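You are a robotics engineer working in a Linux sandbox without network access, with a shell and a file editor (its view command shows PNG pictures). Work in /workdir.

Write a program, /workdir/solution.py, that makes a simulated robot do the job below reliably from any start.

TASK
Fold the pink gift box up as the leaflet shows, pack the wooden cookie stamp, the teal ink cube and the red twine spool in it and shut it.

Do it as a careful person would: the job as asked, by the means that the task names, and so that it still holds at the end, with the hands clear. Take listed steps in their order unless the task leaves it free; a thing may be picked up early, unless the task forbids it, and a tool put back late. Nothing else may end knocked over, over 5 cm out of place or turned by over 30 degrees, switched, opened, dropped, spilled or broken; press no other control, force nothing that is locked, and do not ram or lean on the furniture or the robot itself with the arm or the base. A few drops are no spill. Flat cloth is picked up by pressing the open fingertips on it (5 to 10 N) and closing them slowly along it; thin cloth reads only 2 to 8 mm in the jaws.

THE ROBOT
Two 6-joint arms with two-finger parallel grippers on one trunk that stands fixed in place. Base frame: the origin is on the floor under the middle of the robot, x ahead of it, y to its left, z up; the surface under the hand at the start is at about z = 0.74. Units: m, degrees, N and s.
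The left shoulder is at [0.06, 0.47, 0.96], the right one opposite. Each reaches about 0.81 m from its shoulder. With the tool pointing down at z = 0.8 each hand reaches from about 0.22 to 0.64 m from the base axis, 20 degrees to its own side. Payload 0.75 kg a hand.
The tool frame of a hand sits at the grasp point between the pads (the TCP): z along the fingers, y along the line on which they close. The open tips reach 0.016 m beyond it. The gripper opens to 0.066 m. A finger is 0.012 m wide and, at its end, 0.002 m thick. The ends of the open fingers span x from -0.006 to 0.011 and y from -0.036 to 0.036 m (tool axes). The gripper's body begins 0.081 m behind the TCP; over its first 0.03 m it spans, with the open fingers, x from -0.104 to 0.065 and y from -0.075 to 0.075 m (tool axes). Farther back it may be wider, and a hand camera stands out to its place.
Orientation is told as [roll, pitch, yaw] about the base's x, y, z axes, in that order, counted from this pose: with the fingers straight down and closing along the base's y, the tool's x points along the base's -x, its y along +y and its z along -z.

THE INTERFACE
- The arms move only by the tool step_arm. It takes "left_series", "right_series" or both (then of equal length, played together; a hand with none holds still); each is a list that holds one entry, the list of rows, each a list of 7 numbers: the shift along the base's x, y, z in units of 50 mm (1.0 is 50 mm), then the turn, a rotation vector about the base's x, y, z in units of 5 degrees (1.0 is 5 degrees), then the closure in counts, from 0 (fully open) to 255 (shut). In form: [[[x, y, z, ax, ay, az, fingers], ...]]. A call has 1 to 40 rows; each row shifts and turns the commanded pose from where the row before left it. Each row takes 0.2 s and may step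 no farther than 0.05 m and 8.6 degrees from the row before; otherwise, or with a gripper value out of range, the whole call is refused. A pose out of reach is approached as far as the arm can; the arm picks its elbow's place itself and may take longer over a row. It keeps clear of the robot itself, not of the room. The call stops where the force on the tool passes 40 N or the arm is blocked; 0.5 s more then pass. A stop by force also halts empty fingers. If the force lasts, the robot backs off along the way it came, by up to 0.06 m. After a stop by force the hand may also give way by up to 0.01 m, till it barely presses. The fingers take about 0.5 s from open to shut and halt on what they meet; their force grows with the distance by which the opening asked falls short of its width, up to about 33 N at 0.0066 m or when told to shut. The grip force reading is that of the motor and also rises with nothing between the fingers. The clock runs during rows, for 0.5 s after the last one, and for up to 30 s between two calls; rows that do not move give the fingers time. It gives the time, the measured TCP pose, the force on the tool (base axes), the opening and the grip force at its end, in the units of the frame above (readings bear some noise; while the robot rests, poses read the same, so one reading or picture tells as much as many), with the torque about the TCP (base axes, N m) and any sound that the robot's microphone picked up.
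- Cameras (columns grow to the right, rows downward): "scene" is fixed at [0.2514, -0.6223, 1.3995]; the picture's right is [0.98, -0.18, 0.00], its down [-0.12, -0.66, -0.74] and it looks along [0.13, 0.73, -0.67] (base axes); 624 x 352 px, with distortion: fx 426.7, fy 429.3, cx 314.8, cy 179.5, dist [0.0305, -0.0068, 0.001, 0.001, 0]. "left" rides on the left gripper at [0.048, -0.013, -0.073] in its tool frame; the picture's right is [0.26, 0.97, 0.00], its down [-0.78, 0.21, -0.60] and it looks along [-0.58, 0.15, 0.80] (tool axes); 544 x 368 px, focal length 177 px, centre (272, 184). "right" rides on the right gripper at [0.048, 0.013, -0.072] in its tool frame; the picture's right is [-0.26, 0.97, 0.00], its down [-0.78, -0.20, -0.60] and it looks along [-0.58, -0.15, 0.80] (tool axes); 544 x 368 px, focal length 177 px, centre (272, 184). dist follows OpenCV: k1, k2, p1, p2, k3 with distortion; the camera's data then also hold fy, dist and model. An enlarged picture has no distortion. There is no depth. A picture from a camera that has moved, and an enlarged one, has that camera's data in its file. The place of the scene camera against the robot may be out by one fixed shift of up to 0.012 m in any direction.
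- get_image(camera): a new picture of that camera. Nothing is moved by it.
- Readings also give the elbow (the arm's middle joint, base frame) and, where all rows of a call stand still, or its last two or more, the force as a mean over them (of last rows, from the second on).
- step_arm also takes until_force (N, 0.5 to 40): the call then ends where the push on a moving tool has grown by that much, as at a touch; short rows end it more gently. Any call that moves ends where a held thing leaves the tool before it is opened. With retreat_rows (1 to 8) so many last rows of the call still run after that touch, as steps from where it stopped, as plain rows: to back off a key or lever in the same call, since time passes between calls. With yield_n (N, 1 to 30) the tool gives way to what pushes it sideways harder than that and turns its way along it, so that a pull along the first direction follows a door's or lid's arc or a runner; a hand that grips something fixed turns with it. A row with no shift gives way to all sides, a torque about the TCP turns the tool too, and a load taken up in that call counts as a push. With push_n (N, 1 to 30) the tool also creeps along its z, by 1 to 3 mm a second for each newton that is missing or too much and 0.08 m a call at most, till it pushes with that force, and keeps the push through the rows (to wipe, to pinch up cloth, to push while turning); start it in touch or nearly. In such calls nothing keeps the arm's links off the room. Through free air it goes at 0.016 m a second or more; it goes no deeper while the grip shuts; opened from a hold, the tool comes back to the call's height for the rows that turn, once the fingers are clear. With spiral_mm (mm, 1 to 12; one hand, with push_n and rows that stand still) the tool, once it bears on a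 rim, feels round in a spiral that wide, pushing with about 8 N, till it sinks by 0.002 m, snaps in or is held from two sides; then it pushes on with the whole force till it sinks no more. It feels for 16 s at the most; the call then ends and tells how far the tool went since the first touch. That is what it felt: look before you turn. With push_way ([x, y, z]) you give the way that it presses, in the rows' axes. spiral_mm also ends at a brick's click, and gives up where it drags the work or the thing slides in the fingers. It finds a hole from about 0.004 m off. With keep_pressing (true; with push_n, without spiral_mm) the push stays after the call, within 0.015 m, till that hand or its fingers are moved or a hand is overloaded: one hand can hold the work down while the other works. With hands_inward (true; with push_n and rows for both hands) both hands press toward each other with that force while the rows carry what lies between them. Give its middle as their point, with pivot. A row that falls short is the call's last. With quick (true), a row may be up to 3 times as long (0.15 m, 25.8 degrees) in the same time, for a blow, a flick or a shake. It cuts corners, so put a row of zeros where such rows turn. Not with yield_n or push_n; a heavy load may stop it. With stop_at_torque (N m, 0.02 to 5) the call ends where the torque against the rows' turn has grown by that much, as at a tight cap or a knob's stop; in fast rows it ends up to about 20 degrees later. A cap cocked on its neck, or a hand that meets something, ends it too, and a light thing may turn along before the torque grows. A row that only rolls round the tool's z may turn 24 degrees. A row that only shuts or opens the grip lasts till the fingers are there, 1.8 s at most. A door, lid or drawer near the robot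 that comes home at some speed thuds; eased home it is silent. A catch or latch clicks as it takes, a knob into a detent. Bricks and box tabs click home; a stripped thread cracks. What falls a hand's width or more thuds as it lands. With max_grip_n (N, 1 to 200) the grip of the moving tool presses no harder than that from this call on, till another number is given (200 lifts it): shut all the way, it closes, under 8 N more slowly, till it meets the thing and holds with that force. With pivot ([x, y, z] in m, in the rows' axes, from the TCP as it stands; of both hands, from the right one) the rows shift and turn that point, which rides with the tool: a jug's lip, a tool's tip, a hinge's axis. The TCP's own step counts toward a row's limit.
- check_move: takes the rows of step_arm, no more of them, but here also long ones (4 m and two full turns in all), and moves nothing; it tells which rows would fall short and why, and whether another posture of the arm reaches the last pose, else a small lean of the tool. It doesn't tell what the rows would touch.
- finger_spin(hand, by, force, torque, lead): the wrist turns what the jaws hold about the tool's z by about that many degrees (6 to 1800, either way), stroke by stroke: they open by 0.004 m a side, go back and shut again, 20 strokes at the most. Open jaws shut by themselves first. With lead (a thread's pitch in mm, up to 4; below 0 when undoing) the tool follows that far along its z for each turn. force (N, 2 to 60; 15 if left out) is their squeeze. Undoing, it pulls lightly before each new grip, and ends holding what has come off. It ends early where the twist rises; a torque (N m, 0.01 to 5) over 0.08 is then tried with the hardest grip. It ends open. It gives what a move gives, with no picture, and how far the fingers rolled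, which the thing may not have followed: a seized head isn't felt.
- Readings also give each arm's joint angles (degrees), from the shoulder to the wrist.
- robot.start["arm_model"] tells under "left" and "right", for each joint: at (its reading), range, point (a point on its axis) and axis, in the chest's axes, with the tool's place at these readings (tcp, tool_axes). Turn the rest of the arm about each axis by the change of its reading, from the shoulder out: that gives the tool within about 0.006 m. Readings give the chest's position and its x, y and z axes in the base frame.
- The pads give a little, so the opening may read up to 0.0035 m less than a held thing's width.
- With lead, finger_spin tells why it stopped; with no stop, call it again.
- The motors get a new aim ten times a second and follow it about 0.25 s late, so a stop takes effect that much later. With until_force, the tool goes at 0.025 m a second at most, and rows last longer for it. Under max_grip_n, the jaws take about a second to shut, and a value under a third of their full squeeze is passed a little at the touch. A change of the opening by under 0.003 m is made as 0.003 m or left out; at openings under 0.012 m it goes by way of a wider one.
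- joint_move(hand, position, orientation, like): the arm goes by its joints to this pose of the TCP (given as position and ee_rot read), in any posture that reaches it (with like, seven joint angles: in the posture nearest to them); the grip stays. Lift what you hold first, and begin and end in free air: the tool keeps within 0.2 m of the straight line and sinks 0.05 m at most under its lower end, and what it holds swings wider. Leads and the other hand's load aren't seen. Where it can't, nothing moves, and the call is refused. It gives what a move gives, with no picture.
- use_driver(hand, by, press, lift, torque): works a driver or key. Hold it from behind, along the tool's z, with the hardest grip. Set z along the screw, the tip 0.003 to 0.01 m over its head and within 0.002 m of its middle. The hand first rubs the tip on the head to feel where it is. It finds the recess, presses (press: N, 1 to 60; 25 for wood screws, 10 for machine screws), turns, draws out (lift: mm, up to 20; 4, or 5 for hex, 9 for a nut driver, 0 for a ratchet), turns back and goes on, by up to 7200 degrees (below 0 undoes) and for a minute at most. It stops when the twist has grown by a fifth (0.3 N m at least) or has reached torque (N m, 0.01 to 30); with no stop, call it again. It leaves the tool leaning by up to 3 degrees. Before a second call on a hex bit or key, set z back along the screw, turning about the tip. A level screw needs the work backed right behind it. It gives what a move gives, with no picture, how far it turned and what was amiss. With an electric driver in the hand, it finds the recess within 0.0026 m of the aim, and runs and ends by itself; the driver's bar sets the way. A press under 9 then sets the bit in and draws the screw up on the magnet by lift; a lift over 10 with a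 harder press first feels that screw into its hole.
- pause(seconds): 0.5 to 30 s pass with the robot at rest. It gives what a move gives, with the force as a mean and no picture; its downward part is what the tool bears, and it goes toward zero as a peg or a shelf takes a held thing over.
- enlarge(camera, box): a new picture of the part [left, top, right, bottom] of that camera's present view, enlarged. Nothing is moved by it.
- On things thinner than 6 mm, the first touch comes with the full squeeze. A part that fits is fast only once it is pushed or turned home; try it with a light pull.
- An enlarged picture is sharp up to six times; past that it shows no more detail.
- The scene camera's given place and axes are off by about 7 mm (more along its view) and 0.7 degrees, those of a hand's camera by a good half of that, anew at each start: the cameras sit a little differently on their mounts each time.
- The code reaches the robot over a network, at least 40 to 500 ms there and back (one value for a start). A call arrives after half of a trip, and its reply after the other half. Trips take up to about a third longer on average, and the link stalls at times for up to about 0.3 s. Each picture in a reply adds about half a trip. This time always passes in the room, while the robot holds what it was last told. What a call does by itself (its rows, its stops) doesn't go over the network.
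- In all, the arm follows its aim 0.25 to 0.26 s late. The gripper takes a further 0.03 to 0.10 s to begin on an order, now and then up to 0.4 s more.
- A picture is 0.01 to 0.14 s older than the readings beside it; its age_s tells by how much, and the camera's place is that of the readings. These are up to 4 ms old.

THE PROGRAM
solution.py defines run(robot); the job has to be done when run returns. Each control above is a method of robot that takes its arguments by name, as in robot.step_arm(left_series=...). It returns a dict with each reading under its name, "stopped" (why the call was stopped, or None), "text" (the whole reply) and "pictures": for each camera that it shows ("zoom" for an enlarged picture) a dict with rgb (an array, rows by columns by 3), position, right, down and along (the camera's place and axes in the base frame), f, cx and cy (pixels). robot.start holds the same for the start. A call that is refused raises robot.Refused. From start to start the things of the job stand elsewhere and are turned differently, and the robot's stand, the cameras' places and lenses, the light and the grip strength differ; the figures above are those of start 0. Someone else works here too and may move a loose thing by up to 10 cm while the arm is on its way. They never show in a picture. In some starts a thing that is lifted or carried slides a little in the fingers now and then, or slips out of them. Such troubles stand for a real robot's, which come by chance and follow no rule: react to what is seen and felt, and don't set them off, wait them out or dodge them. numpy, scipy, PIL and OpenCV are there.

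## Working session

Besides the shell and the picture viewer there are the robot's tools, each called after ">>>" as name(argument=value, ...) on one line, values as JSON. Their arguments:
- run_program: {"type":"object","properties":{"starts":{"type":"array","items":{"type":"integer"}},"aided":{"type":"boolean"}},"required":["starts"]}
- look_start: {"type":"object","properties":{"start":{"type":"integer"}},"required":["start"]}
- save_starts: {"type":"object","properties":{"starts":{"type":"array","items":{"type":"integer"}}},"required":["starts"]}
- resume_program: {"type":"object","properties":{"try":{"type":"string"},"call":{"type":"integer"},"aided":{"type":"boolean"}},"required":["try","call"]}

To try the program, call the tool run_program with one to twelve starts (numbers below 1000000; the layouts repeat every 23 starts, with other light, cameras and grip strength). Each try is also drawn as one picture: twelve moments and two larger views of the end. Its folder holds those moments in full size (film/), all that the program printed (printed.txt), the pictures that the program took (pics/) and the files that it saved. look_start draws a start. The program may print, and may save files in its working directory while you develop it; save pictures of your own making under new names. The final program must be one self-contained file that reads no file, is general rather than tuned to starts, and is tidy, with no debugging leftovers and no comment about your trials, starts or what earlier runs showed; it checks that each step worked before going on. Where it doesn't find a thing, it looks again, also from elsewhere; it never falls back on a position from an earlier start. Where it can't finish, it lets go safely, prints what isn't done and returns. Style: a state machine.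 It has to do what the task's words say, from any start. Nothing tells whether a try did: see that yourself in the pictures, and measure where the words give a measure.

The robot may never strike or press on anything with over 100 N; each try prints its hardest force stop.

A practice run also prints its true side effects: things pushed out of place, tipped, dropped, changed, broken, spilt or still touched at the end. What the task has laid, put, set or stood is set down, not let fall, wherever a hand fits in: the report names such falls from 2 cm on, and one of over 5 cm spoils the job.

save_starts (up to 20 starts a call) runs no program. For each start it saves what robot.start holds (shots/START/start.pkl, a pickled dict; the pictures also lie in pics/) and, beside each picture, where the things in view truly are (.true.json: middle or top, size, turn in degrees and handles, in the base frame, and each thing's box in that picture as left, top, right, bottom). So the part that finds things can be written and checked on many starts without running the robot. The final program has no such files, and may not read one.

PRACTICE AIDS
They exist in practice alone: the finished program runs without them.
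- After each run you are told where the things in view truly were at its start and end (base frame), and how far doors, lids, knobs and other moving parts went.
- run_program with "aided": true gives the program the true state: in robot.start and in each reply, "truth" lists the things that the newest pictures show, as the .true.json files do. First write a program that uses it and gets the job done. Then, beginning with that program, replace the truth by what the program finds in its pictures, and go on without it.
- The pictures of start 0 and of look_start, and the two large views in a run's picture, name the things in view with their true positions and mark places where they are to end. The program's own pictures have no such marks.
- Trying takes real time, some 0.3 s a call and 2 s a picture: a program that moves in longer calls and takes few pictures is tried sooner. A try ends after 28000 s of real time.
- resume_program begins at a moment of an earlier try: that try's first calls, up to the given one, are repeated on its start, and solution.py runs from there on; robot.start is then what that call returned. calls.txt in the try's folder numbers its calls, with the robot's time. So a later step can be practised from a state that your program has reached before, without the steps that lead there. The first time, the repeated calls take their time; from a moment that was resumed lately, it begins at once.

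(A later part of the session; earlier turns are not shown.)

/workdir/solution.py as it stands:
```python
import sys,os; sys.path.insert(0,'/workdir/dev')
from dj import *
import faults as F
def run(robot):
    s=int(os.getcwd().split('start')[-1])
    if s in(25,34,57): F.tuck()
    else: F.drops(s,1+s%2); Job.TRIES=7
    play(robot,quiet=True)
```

```bash
cd /workdir; ls; ls src dev keep; cat dev/build.sh; wc src/*.py
```

```text
ckpt
dev
keep
pics
runs
shots
solution.py
src
start0
tmp
dev:
__pycache__
ang.py
at.py
bench.py
blockeval.py
blockshow.py
build.sh
calls.py
centres.pkl
contact.py
crop.py
dj.py
doubts.py
dry.py
dv.py
edge.py
errs.py
faults.py
geo.py
hist.py
itemeval.py
lab.py
lag.py
layouts.pkl
moves.py
ot.py
oteval.py
parts.py
relay.py
rolls.py
rollx.py
rowchk.py
seq.sh
show.py
stations.py
stub.py
stub_faults.py
sub.py
tabplot.py
tabs.py
tip.py
topv.py
trays.pkl
vis0.py
vt.py
wingchk.py

keep:
src_067
src_075
src_083
src_084
src_086
src_087
src_088
src_089

src:
a_geometry.py
b_arm.py
c_blank.py
d_vision.py
d_witems.py
e_motion.py
f_moves.py
g_job.py
#!/bin/bash
cd /workdir; python3 - <<'P'
import glob,re
s='\n\n'.join(open(f).read().strip('\n')+'\n' for f in sorted(glob.glob('src/[a-x]_*.py')))
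open('solution.py','w').write(s)
P
python3 -m py_compile solution.py && wc -l solution.py
    87    366   2440 src/a_geometry.py
   165   1050   8414 src/b_arm.py
   137    866   6418 src/c_blank.py
   296   1942  15603 src/d_vision.py
   163   1330   9450 src/d_witems.py
   292   1766  14700 src/e_motion.py
   653   3871  31219 src/f_moves.py
   549   2656  26002 src/g_job.py
  2342  13847 114246 total
```

```bash
cd /workdir; cat src/g_job.py
```

```text
def station(x, y, yaw):
    return np.array([x, y, np.radians(yaw)])


BACK_STATION = station(0.295, 0.24, -3)
BACK_MARGIN = 0.078                        # it lies at least so far from the table's edge
FRONT_STATION = station(0.352, 0.245, -62)
EAR_STATIONS = {"left": station(0.368, 0.245, -32), "right": station(0.375, 0.22, -188)}
ROLL_STATIONS = {"left": FRONT_STATION, "right": EAR_STATIONS["right"]}
WING_SPOT = np.array([0.465, 0.35])        # where the left hand can work on the wing at any turn of the blank
BACK_ANGLE = 86.3
SWAYING = ("front", "back", "lid")         # creases that change without being worked on
FAR_EDGE = 0.605                           # the leaflet stands beyond this
RELAYS = [(0.26, -0.04), (0.3, -0.04), (0.26, -0.005), (0.3, -0.005), (0.35, -0.005),
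          (0.27, 0.035), (0.31, 0.035), (0.35, 0.035), (0.4, 0.035)]
SEARCH_FOCI = [("right", 0.4, -0.2), ("right", 0.52, -0.14), ("left", 0.36, 0.03), ("left", 0.42, 0.2),
               ("right", 0.35, -0.36), ("left", 0.4, 0.38), ("right", 0.55, -0.3), ("left", 0.24, 0.2)]


class Job:
    """The state machine: each state does one step, checks it and names the state to follow."""

    TRIES = 5

    def __init__(self, robot):
        self.body = Body(robot)
        self.carton = None
        self.edge = None                       # where the table begins
        self.lenses = {}                       # for each hand a view that is blind only where its fingers are
        self.views = []                        # those of the last look at the box
        self.hold = None                       # the right hand's grip on the lid
        self.wing_holds = {}                   # for each hand that pinches a wing, its course
        self.side = "left"                     # the side that is being folded
        self.clicks = 0                        # how many were heard before that side
        self.places = {}                       # frames of the tops of the items outside the box
        self.unpacked = list(ITEMS)
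        self.tumbled = set()                   # items that may lie on any face
        self.sightings = []                    # the looks for those since an item was last handled
        self.set_down = False                  # whether the present item lies as a hand has put it
        self.visits = Counter()

    def run(self, state=None):
        state = state or self.find_box
        while state:
            state = self.step(state)

    def step(self, state):
        self.stage = (state.__name__, self.side, len(self.unpacked))
        self.visits[self.stage] += 1
        if self.visits[self.stage] > self.TRIES * (3 if state == self.next_item else 1):
            return self.give_up(state)
        try:
            if self.hold and self.hold.arm.gap < 0.001:
                self.let_go()
            return state()
        except Exception as trouble:
            print(f"{state.__name__}: {trouble}")
            self.recover(trouble)
            return self.next_item if state in (self.fetch_item, self.stow_item) else state

    @property
    def attempt(self):
        """How often the present state has been tried before."""
        return self.visits[self.stage] - 1

    @property
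    def back_station(self):
        return np.r_[max(BACK_STATION[0], self.edge + BACK_MARGIN), BACK_STATION[1:]]

    # Seeing

    def observe(self, changes=None, place=None, arm=None):
        """Measure the box. Changes give, for each crease that was worked on, its likely, least and greatest angle."""
        arm, changes = arm or self.body.left, changes or {}
        expected = self.carton.bent({name: angles[0] for name, angles in changes.items()})
        self.carton = expected = expected if place is None else expected.moved(place)
        doubts, self.views = {name: angles[1:] for name, angles in changes.items() if angles[1:]}, []
        for pose in self.vantages(arm, expected, list(doubts)):
            self.views.append(self.body.look_from(arm, pose, self.carton))
            fit, seen = track(self.views, expected, doubts)
            self.carton = expected.moved(seen.place).bent({name: seen.angles[name] for name in (*changes, *SWAYING)})
            if fit > 0.7 and all(abs(seen.angles[name] - expected.angles[name]) < 25
                                 and agreement(self.views, seen, [name])[0] > 0.6 for name in doubts if name in seen.shown):
                break
        if fit < 0.35:
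            self.carton = expected
            raise Trouble("the box is not to be seen")
        return self.carton.angles

    def vantages(self, arm, carton, names):
        """Three poses, well apart, from which a hand sees the box and the named creases best."""
        middles = [apply(carton.flap(name), [0.03, 0, 0]) for name in names]
        focus = np.mean([apply(carton.base, [0, 0, 0.03])] * max(len(names), 1) + middles, 0)
        lens = self.lenses[arm]
        options = list(self.body.lookouts(arm, carton, [focus], (14, 36), [0.215]))
        if len(options) < 6:
            options += self.body.lookouts(arm, carton, [focus], (25, 48, 60), [0.26])
        rated = sorted(options, key=lambda option: np.log(vagueness(lens, lens.riding(option[0]), carton, names))
                       + 0.4 * np.abs(option[1] - arm.aim).max())
        chosen = []
        for pose, _ in rated:
            if all(apart(pose, other)[0] > 0.08 for other in chosen):
                chosen.append(pose)
        return chosen[:3]

    def overview(self, side, x, y, span=0.15):
        """A hand's view that shows as much as may be of the table around a point."""
        def shortfall(option):
            pose, q = option
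            hidden = 1 - lens.shows(lens.project(area, lens.riding(pose))).mean()
            return 4 * hidden + pose[2, 2] + 2 * pose[2, 3] + 0.1 * np.abs(q - arm.aim).max()

        arm = self.body.arms[side]
        lens, steps = self.lenses[arm], np.linspace(-span, span, 7)
        area = np.array(list(product(x + steps, y + steps, [TABLE])))
        options = self.body.lookouts(arm, self.carton, [[x, y, TABLE]], (8, 24, 40), (0.2, 0.29))
        return self.body.look_from(arm, min(options, key=shortfall)[0], self.carton)

    def spot(self, view, item, centre, span, least=0.55):
        """Note where a view shows an item, if it does."""
        score, place = spot_item(view, item, np.array([*centre[:2], TABLE + ITEM_HEIGHT + 0.002]), span)
        if item in self.tumbled and view not in self.sightings:
            view.blind = self.lenses[view.arm].blind
            self.sightings.append(view)
        if item in self.tumbled and score < 0.95:
            taken = [apply(self.carton.base, np.r_[other.spot, 0] * MM) for other in ITEMS if other not in self.unpacked]
            taken += [spot[:3, 3] for other, spot in self.places.items() if other != item]
            block = spot_block(self.sightings[-3:], item, self.carton, centre, span, taken)
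            score, place = block if block[0] > least + 0.07 else (score, place)
        if score > least:
            self.places[item] = place
        return score > least

    def seek(self, items):
        """Look over the table till some items are found."""
        for side, x, y in SEARCH_FOCI:
            view = self.overview(side, x, y)
            items = [item for item in items if not self.spot(view, item, (x, y), 240)]
            self.fence()
            if items or side == "right":
                self.body.park(self.body.arms[side], self.carton)
            if not items:
                return
        self.tumbled.update(items)
        raise Trouble(f"the {items[0].name} is not to be seen")

    def fence(self, but=None):
        """Keep the arms clear of the items on the table."""
        self.body.blocks = [(place, np.array([0.022, 0.022, 0.003])) for item, place in self.places.items() if item != but]

    # Holding and moving the box

    def bring(self, place):
        """See that the box, with its lid up, stands at a station."""
        for _ in range(3):
            off = np.abs(self.carton.place - place)
            if off[:2].max() < 0.022 and off[2] < np.radians(7):
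                break
            if self.hold and off[2] < np.radians(45):
                self.hold.shift(self.carton.place, place, 12)
            else:
                self.let_go()
                with self.handwork():
                    carry(self.body, self.carton, [place])
            self.observe({"back": (self.carton.angles["back"], 50, 100)} if not self.hold else {}, place)

    def take_lid(self, force, height=48):
        """The right hand grips the lid over the wing that faces it."""
        if not self.hold:
            side = "left" if self.side == "right" else "right"
            self.body.park(self.body.left, self.carton)
            self.hold = grip_lid(self.body, self.carton, side, force, height)
            self.body.wary = False
            if not 0.001 < self.body.right.gap < 0.006:
                self.let_go()
                raise Trouble("the right hand has missed the lid")
            return True

    def square_back(self):
        """Stand the back wall just short of upright: else its ears, or its own edge, get in the way of a side."""
        aim = BACK_ANGLE + np.where(self.carton.angles["back"] < BACK_ANGLE, 3, -1)
        for _ in range(4):
            if self.side == "right" or abs(self.carton.angles["back"] - BACK_ANGLE) < 2.3:
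                break
            pull_upright(self.hold, self.carton, aim)
            aim += BACK_ANGLE - self.observe({"back": (BACK_ANGLE, 70, 100), "lid": (3,)})["back"]

    def let_go(self, park=True):
        if self.hold:
            hold, self.hold = self.hold, None
            hold.let_go(0.1)
            self.body.wary = not self.wing_holds
            if park:
                self.body.park(self.body.right, self.carton)

    def clear_hand(self, arm):
        """Open a hand and draw it back."""
        self.body.press(arm, 0 * Z)
        self.body.squeeze(arm, min(arm.gap + 0.025, OPEN_GAP), 3)
        self.body.move(arm, [raised(backed(arm.target, 0.04), 0.02)], 0.06)

    def free_hands(self):
        for arm in self.body.arms.values():
            if arm not in self.wing_holds and not (self.hold and arm is self.hold.arm):
                with suppress(Trouble):
                    self.clear_hand(arm)

    @contextmanager
    def handwork(self):
        """Trouble at the work frees the hands; the state's own check then tells how far the work has got."""
        try:
            yield
        except Moved:
            raise
        except Trouble as trouble:
            print(f"{self.stage[0]}: {trouble}")
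            self.free_hands()

    def recover(self, trouble):
        """Free the working hands and measure the box anew."""
        try:
            if not isinstance(trouble, Moved):
                self.free_hands()
            if len(self.lenses) == 2:
                arm = self.body.right if self.body.left in self.wing_holds else self.body.left
                self.observe(arm=arm)
        except Exception as further:
            print(f"recovering: {further}")

    def give_up(self, state):
        for arm in self.body.arms.values():
            try:
                self.clear_hand(arm)
                self.body.park(arm, self.carton)
            except Exception as trouble:
                print(f"letting go: {trouble}")
        print(f"Not done: the step {state.__name__} and those after it.")

    # States

    def find_box(self):
        views = [self.body.look(camera) for camera in ("scene", *SIDES)]
        carton = sweep(views, Carton((0.38, 0.12, 0)), PANELS, 0.3, 180, 0.03)
        self.carton = sweep(views, carton, PANELS, 0.05, 12, 0.01)
        return self.calibrate

    def calibrate(self):
        """Both hands look at the flat blank from many sides, which tells where hands and cameras truly are."""
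        body, found, taken = self.body, [], []
        for arm in (body.right, body.left):
            body.park(body.other(arm), self.carton)
            foci = apply(self.carton.base, np.array([(0, 130, 0), (-30, 60, 0), (130, 70, 0)]) * [MM, sign_of(arm.side) * MM, 0])
            options = list(body.lookouts(arm, self.carton, foci, (8, 28, 45), (0.1, 0.17)))
            views = [body.look_from(arm, pose, self.carton) for pose in spread_out(options, arm.aim, 7)]
            found += [rims for view in views if (rims := lock_on(view, self.carton))]
            self.lenses[arm] = copy(views[0])
            self.lenses[arm].blind = np.minimum.reduce([view.blind for view in views])
            taken += views
        place, misfit = calibrate([body.left, body.right], found, self.carton.place)
        if misfit > 0.45 or min(sum(rims.view.arm is arm for rims in found) for arm in self.lenses) < 5:
            self.lenses.clear()
            return self.find_box
        for view in (*taken, *self.lenses.values()):
            view.pose = view.corrected(view.arm.offset, view.arm.mount)
        self.carton, self.edge = Carton(place), table_edge(taken)
        return self.find_items

    def find_items(self):
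        self.seek(ITEMS)
        return self.lay_out

    def lay_out(self):
        """Drag the blank till its left wing is in easy reach."""
        body, carton = self.body, self.carton
        way = WING_SPOT - apply(carton.base, [0.18, 0.106, 0])[:2]
        ahead = FAR_EDGE - apply(carton.base, np.c_[OUTLINE, 0 * OUTLINE[:, 0]])[:, 0].max()
        way[0] = np.clip(way[0], min(self.edge + BACK_MARGIN - carton.place[0], 0), max(ahead, 0))
        costs = []
        for courses in (pinch_courses(carton, "left wing", 54.5, -11, 40), wing_courses(carton, self.back_station)):
            body.choose(body.left, courses, carton, PANELS, 4)
            costs.append(body.cost)
        if max(costs) < 0.25 or np.linalg.norm(way) < 0.02:
            return self.crease_wing
        place = carton.place + [*way, 0]
        with self.handwork():
            drag(body, carton, [place])
        self.observe(place=place)
        return self.lay_out

    def crease_wing(self):
        with self.handwork():
            pinch_up(self.body, self.carton, "left wing", 54.5, -11, 40)
        angles = self.observe({"left wing": (20, 0, 40)})
        return self.raise_back if angles["left wing"] > 14 else self.lay_out

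    def raise_back(self):
        course = grip_wing(self.body, self.carton, self.back_station)
        if course:
            self.carton = Carton(self.back_station, {"back": 76})
            with self.handwork():
                raise_back_wall(self.body, course, self.back_station)
            self.body.park(self.body.right, self.carton)
        angles = self.observe({"back": (self.carton.angles["back"], 0, 100), "left wing": (0 if course else 20, -10, 40)})
        if angles["back"] > 62 - 6 * self.attempt:
            return self.crease_front
        return self.raise_back if angles["back"] > 12 else self.crease_wing

    def crease_front(self):
        self.let_go()
        self.bring(FRONT_STATION)
        rest = self.carton.angles["front"]
        with self.handwork():
            pinch_up(self.body, self.carton, "front", 62.7, -15, 24 if rest < 5 else 34)
        angles = self.observe({"front": (rest + 10, 0, 45), "back": (self.carton.angles["back"], 50, 90)})
        return self.erect_front if angles["front"] > 15 else self.crease_front

    def erect_front(self):
        if self.take_lid(16):
            self.observe({"back": (self.carton.angles["back"], 50, 90)})
        with self.handwork():
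            erect_front_wall(self.body, self.carton)
        front = self.observe({"front": (63, 0, 90)})["front"]
        return self.set_front if front > 45 else self.erect_front if front > 12 else self.crease_front

    def set_front(self):
        self.take_lid(16)
        with self.handwork():
            push_front_wall(self.body, self.carton, 155 + 3 * self.attempt)
        ears = {side + " front ear": (-30, -60, 0) for side in SIDES}
        if self.observe({"front": (90, 50, 110)} | ears)["front"] < 86:
            return self.set_front
        return self.fold_back_ear

    def fold_ear(self, end):
        """Tells whether the ear stays in."""
        self.bring(EAR_STATIONS[self.side])
        self.take_lid(12)
        self.square_back()
        name = f"{self.side} {end} ear"
        with self.handwork():
            push_ear(self.body, self.body.left, self.carton, self.side, end, 156 + 4 * min(self.attempt, 2))
        return self.observe({name: (85, -45, 105)})[name] > 72

    def fold_back_ear(self):
        return self.fold_front_ear if self.fold_ear("back") else self.fold_back_ear

    def fold_front_ear(self):
        return self.curl_side if self.fold_ear("front") else self.fold_front_ear

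    def curl_side(self):
        self.take_lid(12)
        with self.handwork():
            curl_side(self.body, self.hold, self.carton, self.side)
        outer, top, inner = side_panels_of(self.side)[:3]
        angles = self.observe({outer: (50, 0, 80), top: (22, 0, 50), inner: (0, -15, 30)})
        return self.square_walls if angles[outer] > 35 and angles[top] + angles[inner] > 8 else self.curl_side

    def square_walls(self):
        """Stand the front and the back wall upright, or their ears would stick up into the fold of the side."""
        self.bring(ROLL_STATIONS[self.side])
        self.take_lid(12)
        self.square_back()
        if self.carton.angles["front"] < 85:
            push_front_wall(self.body, self.carton, 97 + 5 * self.attempt)
            self.observe({"front": (88, 70, 100)})
            return self.square_walls if self.attempt < 2 else self.roll_side
        return self.roll_side

    def roll_side(self):
        outer, top, inner, *ears = side_panels_of(self.side)
        if self.body.clicks == self.clicks:
            with self.handwork():
                roll_side(self.body, self.carton, self.side)
        if self.body.clicks == self.clicks:
            self.observe({outer: (60, 20, 95), top: (50, 0, 100), inner: (45, -10, 110)})
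            return self.square_walls
        rolled = {outer: (90,), top: (85,), inner: (95,), "front": (90,), "back": (90,)} | {ear: (90,) for ear in ears}
        self.observe(rolled)
        self.let_go()
        if self.side == "right":
            return self.next_item
        self.side, self.clicks = "right", self.body.clicks
        self.observe()
        return self.fold_back_ear

    def next_item(self):
        """Decide what the first unpacked item needs. One that has fallen into the box is set down properly, if it can be."""
        if not self.unpacked:
            return self.crease_tuck
        item = self.unpacked[0]
        if item not in self.places:
            self.seek([item])
        place = self.places[item]
        self.fence(item)
        if inside(self.carton, place):
            tries = self.visits["stow_item", self.side, len(self.unpacked)]
            if not self.set_down and tries < self.TRIES and self.stow_cost(item, place) < 12:
                return self.stow_item
            self.places.pop(self.unpacked.pop(0))
            self.set_down = False
            return self.next_item
        if self.set_down or (cost := self.stow_cost(item, place)) < 0.7:
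            return self.stow_item
        self.body.choose(self.body.right, fetch_courses(item, place, [(RELAYS[1], 0)]), self.carton)
        return self.stow_item if cost < self.body.cost else self.fetch_item

    def stow_cost(self, item, place):
        self.body.choose(self.body.left, stow_courses(item, place, self.carton), self.carton)
        return self.body.cost

    def reach_item(self, arm, item, courses):
        """Hover over an item till a look bears out its place; gives the course, or None if it is elsewhere."""
        self.set_down = False
        for _ in range(3):
            before = self.places.pop(item)
            course = self.body.travel(arm, courses(before), self.carton)
            view = self.body.look(arm.side)
            if not (self.spot(view, item, before[:3, 3], 130) or self.spot(view, item, before[:3, 3], 4, 0.28)):
                return None
            if apart(before, self.places[item])[0] > 0.04:
                return None
            if apart(before, self.places[item])[0] < 0.012:
                return self.body.travel(arm, courses(self.places[item]), self.carton)

    def move_item(self, arm, item, course):
        """Take an item along a course, and note where it is if that has worked."""
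        grasp, self.sightings = inverse(self.places.pop(item)) @ course.grip[0].pose, []
        self.set_down = transfer(self.body, arm, course)
        if self.set_down:
            self.places[item] = course.leave[0].pose @ inverse(grasp)
        else:
            self.tumbled.add(item)

    def fetch_item(self):
        body, item = self.body, self.unpacked[0]
        body.park(body.left, self.carton)
        body.park(body.right, self.carton)
        spots = [spot for spot in RELAYS if spot[0] > self.edge + 0.04]
        relays = product(spots, range(-30, 60, 15 if item.width == item.size else 30))
        relays = sorted(relays, key=lambda relay: self.stow_cost(item, relayed(item, self.places[item], *relay)))
        view = self.overview("right", 0.33, 0, 0.1)
        relays = [(spot, spin) for spot, spin in relays if bare_table(view, spot)][:5]
        if not relays:
            raise Trouble("there is no free spot between the hands")
        if course := self.reach_item(body.right, item, lambda place: fetch_courses(item, place, relays)):
            self.move_item(body.right, item, course)
        body.park(body.right, self.carton)
        return self.next_item

    def stow_item(self):
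        body, item = self.body, self.unpacked[0]
        self.observe()
        self.bring(ROLL_STATIONS["right"])
        if course := self.reach_item(body.left, item, lambda place: stow_courses(item, place, self.carton)):
            self.move_item(body.left, item, course)
            self.places.pop(item, None)
            view = self.overview("left", *apply(self.carton.base, [-0.02, 0, 0])[:2], 0.06)
            if track([view], self.carton, {})[0] < 0.6:
                self.observe()
            self.spot(view, item, self.carton.place, 130)
        return self.next_item

    def crease_tuck(self):
        self.observe()
        self.bring(ROLL_STATIONS["right"])
        if self.take_lid(10, 92):
            self.observe()
        with self.handwork():
            bend_tuck(self.body, self.carton)
        return self.fold_right_wing if self.observe({"tuck": (60, 0, 100)})["tuck"] > 40 else self.crease_tuck

    def fold_wing(self, arm, side, force):
        """Pinch a wing flat and hold the box by it, in place of the other hand; tells whether that worked."""
        name, other = side + " wing", self.body.other(arm)
        course, load = flatten_wing(self.body, arm, self.carton, side), other.push
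        if 0.0045 < arm.gap < 0.011:
            self.body.press(other, 0 * Z)
            self.body.press(arm, -force * Z)
        if 0.0045 < arm.gap < 0.011:
            self.wing_holds[arm], self.carton = course, self.carton.bent({name: 172})
            return True
        self.body.press(arm, 0 * Z)
        self.body.press(other, load)
        self.body.go({arm: course.release + course.leave}, 0.06)
        self.observe({name: (-8 - 8 * self.attempt,)}, arm=arm)
        self.carton = self.carton.bent({name: min(self.carton.angles[name], -8 - 8 * self.attempt)})
        return False

    def release_wing(self, arm, side):
        course = self.wing_holds.pop(arm)
        self.body.press(arm, 0 * Z)
        self.body.go({arm: course.release + course.leave}, 0.06)
        self.carton = self.carton.bent({side + " wing": 104})

    def fold_right_wing(self):
        if not self.fold_wing(self.body.left, "right", 16):
            return self.fold_right_wing
        self.let_go(park=False)
        self.observe(arm=self.body.right)
        return self.fold_left_wing

    def fold_left_wing(self):
        if not self.fold_wing(self.body.right, "left", 8):
            return self.fold_left_wing
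        self.release_wing(self.body.left, "right")
        self.observe({"right wing": (104, 60, 120), "tuck": (self.carton.angles["tuck"], 30, 100)})
        return self.shut_lid

    def shut_lid(self):
        body = self.body
        course = grip_corner(body, self.carton)
        if body.left.gap < 0.015:
            raise Trouble("the left hand has missed the tuck")
        if self.wing_holds:
            self.release_wing(body.right, "left")
        self.carton = self.carton.bent({"lid": 90, "tuck": 90})
        with self.handwork():
            swing_lid_shut(body, course)
        body.park(body.right, self.carton)
        return self.check_lid

    def check_lid(self):
        if self.observe({"lid": (90, 0, 95)})["lid"] < 80:
            self.observe({"tuck": (65, 30, 115), "lid": (self.carton.angles["lid"], 0, 80)})
            return self.shut_lid
        shut = unexplained(self.views, self.carton) < 0.03
        if not shut and not self.attempt:
            return self.check_lid
        self.body.park(self.body.left, self.carton)
        print("The box is packed and shut." if shut else "Not done: the lid is down, but a flap sticks out.")


def spread_out(options, start, count):
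    """Of some poses with their joint angles, so many that differ most, in an order that keeps the way short."""
    angles = np.array([q for _, q in options])
    weighted = angles * [2, 2, 2, 1, 1.3, 0.6]
    picks = [cdist([start], angles).argmin()]
    while len(picks) < count:
        picks.append(cdist(weighted[picks], weighted).min(0).argmax())
    order = picks[:1]
    while len(order) < len(set(picks)):
        order.append(min(set(picks) - set(order), key=lambda k: np.abs(angles[k] - angles[order[-1]]).max()))
    return [options[k][0] for k in order]


def run(robot):
    Job(robot).run()
```

```bash
cd /workdir; bash dev/build.sh; head -40 solution.py; grep -n "open(\|import " solution.py
```

```text
2342 solution.py
import re
from collections import Counter
from contextlib import contextmanager, suppress
from copy import copy
from itertools import product
from typing import NamedTuple

import cv2
import numpy as np
from scipy.ndimage import map_coordinates
from scipy.spatial.distance import cdist
from scipy.spatial.transform import Rotation

MM = 0.001
TABLE = 0.74
CARD = 0.003
SIDES = ("left", "right")
X, Y, Z = np.eye(3)
DOWN = np.diag([-1.0, 1.0, -1.0])          # tool axes with the fingers straight down
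TIP = np.array([0.0025, 0.0, 0.016])       # middle of the fingertips in the tool frame
OPEN_GAP = 0.066
STAND = (0.15, 0.83)                       # front edge and top of the plate that the arms stand on
GUARD = 0.022                              # the arms refuse to come nearer to it


def unit(v):
    v = np.asarray(v, float)
    return v / np.linalg.norm(v)


def cross(a, b):
    a, b = np.asarray(a, float), np.asarray(b, float)
    return a[..., [1, 2, 0]] * b[..., [2, 0, 1]] - a[..., [2, 0, 1]] * b[..., [1, 2, 0]]


def rotation(v):
    """Matrix of a rotation vector."""
    x, y, z = v
    angle = (x * x + y * y + z * z) ** 0.5
    if angle < 1e-12:
1:import re
2:from collections import Counter
3:from contextlib import contextmanager, suppress
4:from copy import copy
5:from itertools import product
6:from typing import NamedTuple
8:import cv2
9:import numpy as np
10:from scipy.ndimage import map_coordinates
11:from scipy.spatial.distance import cdist
12:from scipy.spatial.transform import Rotation
```

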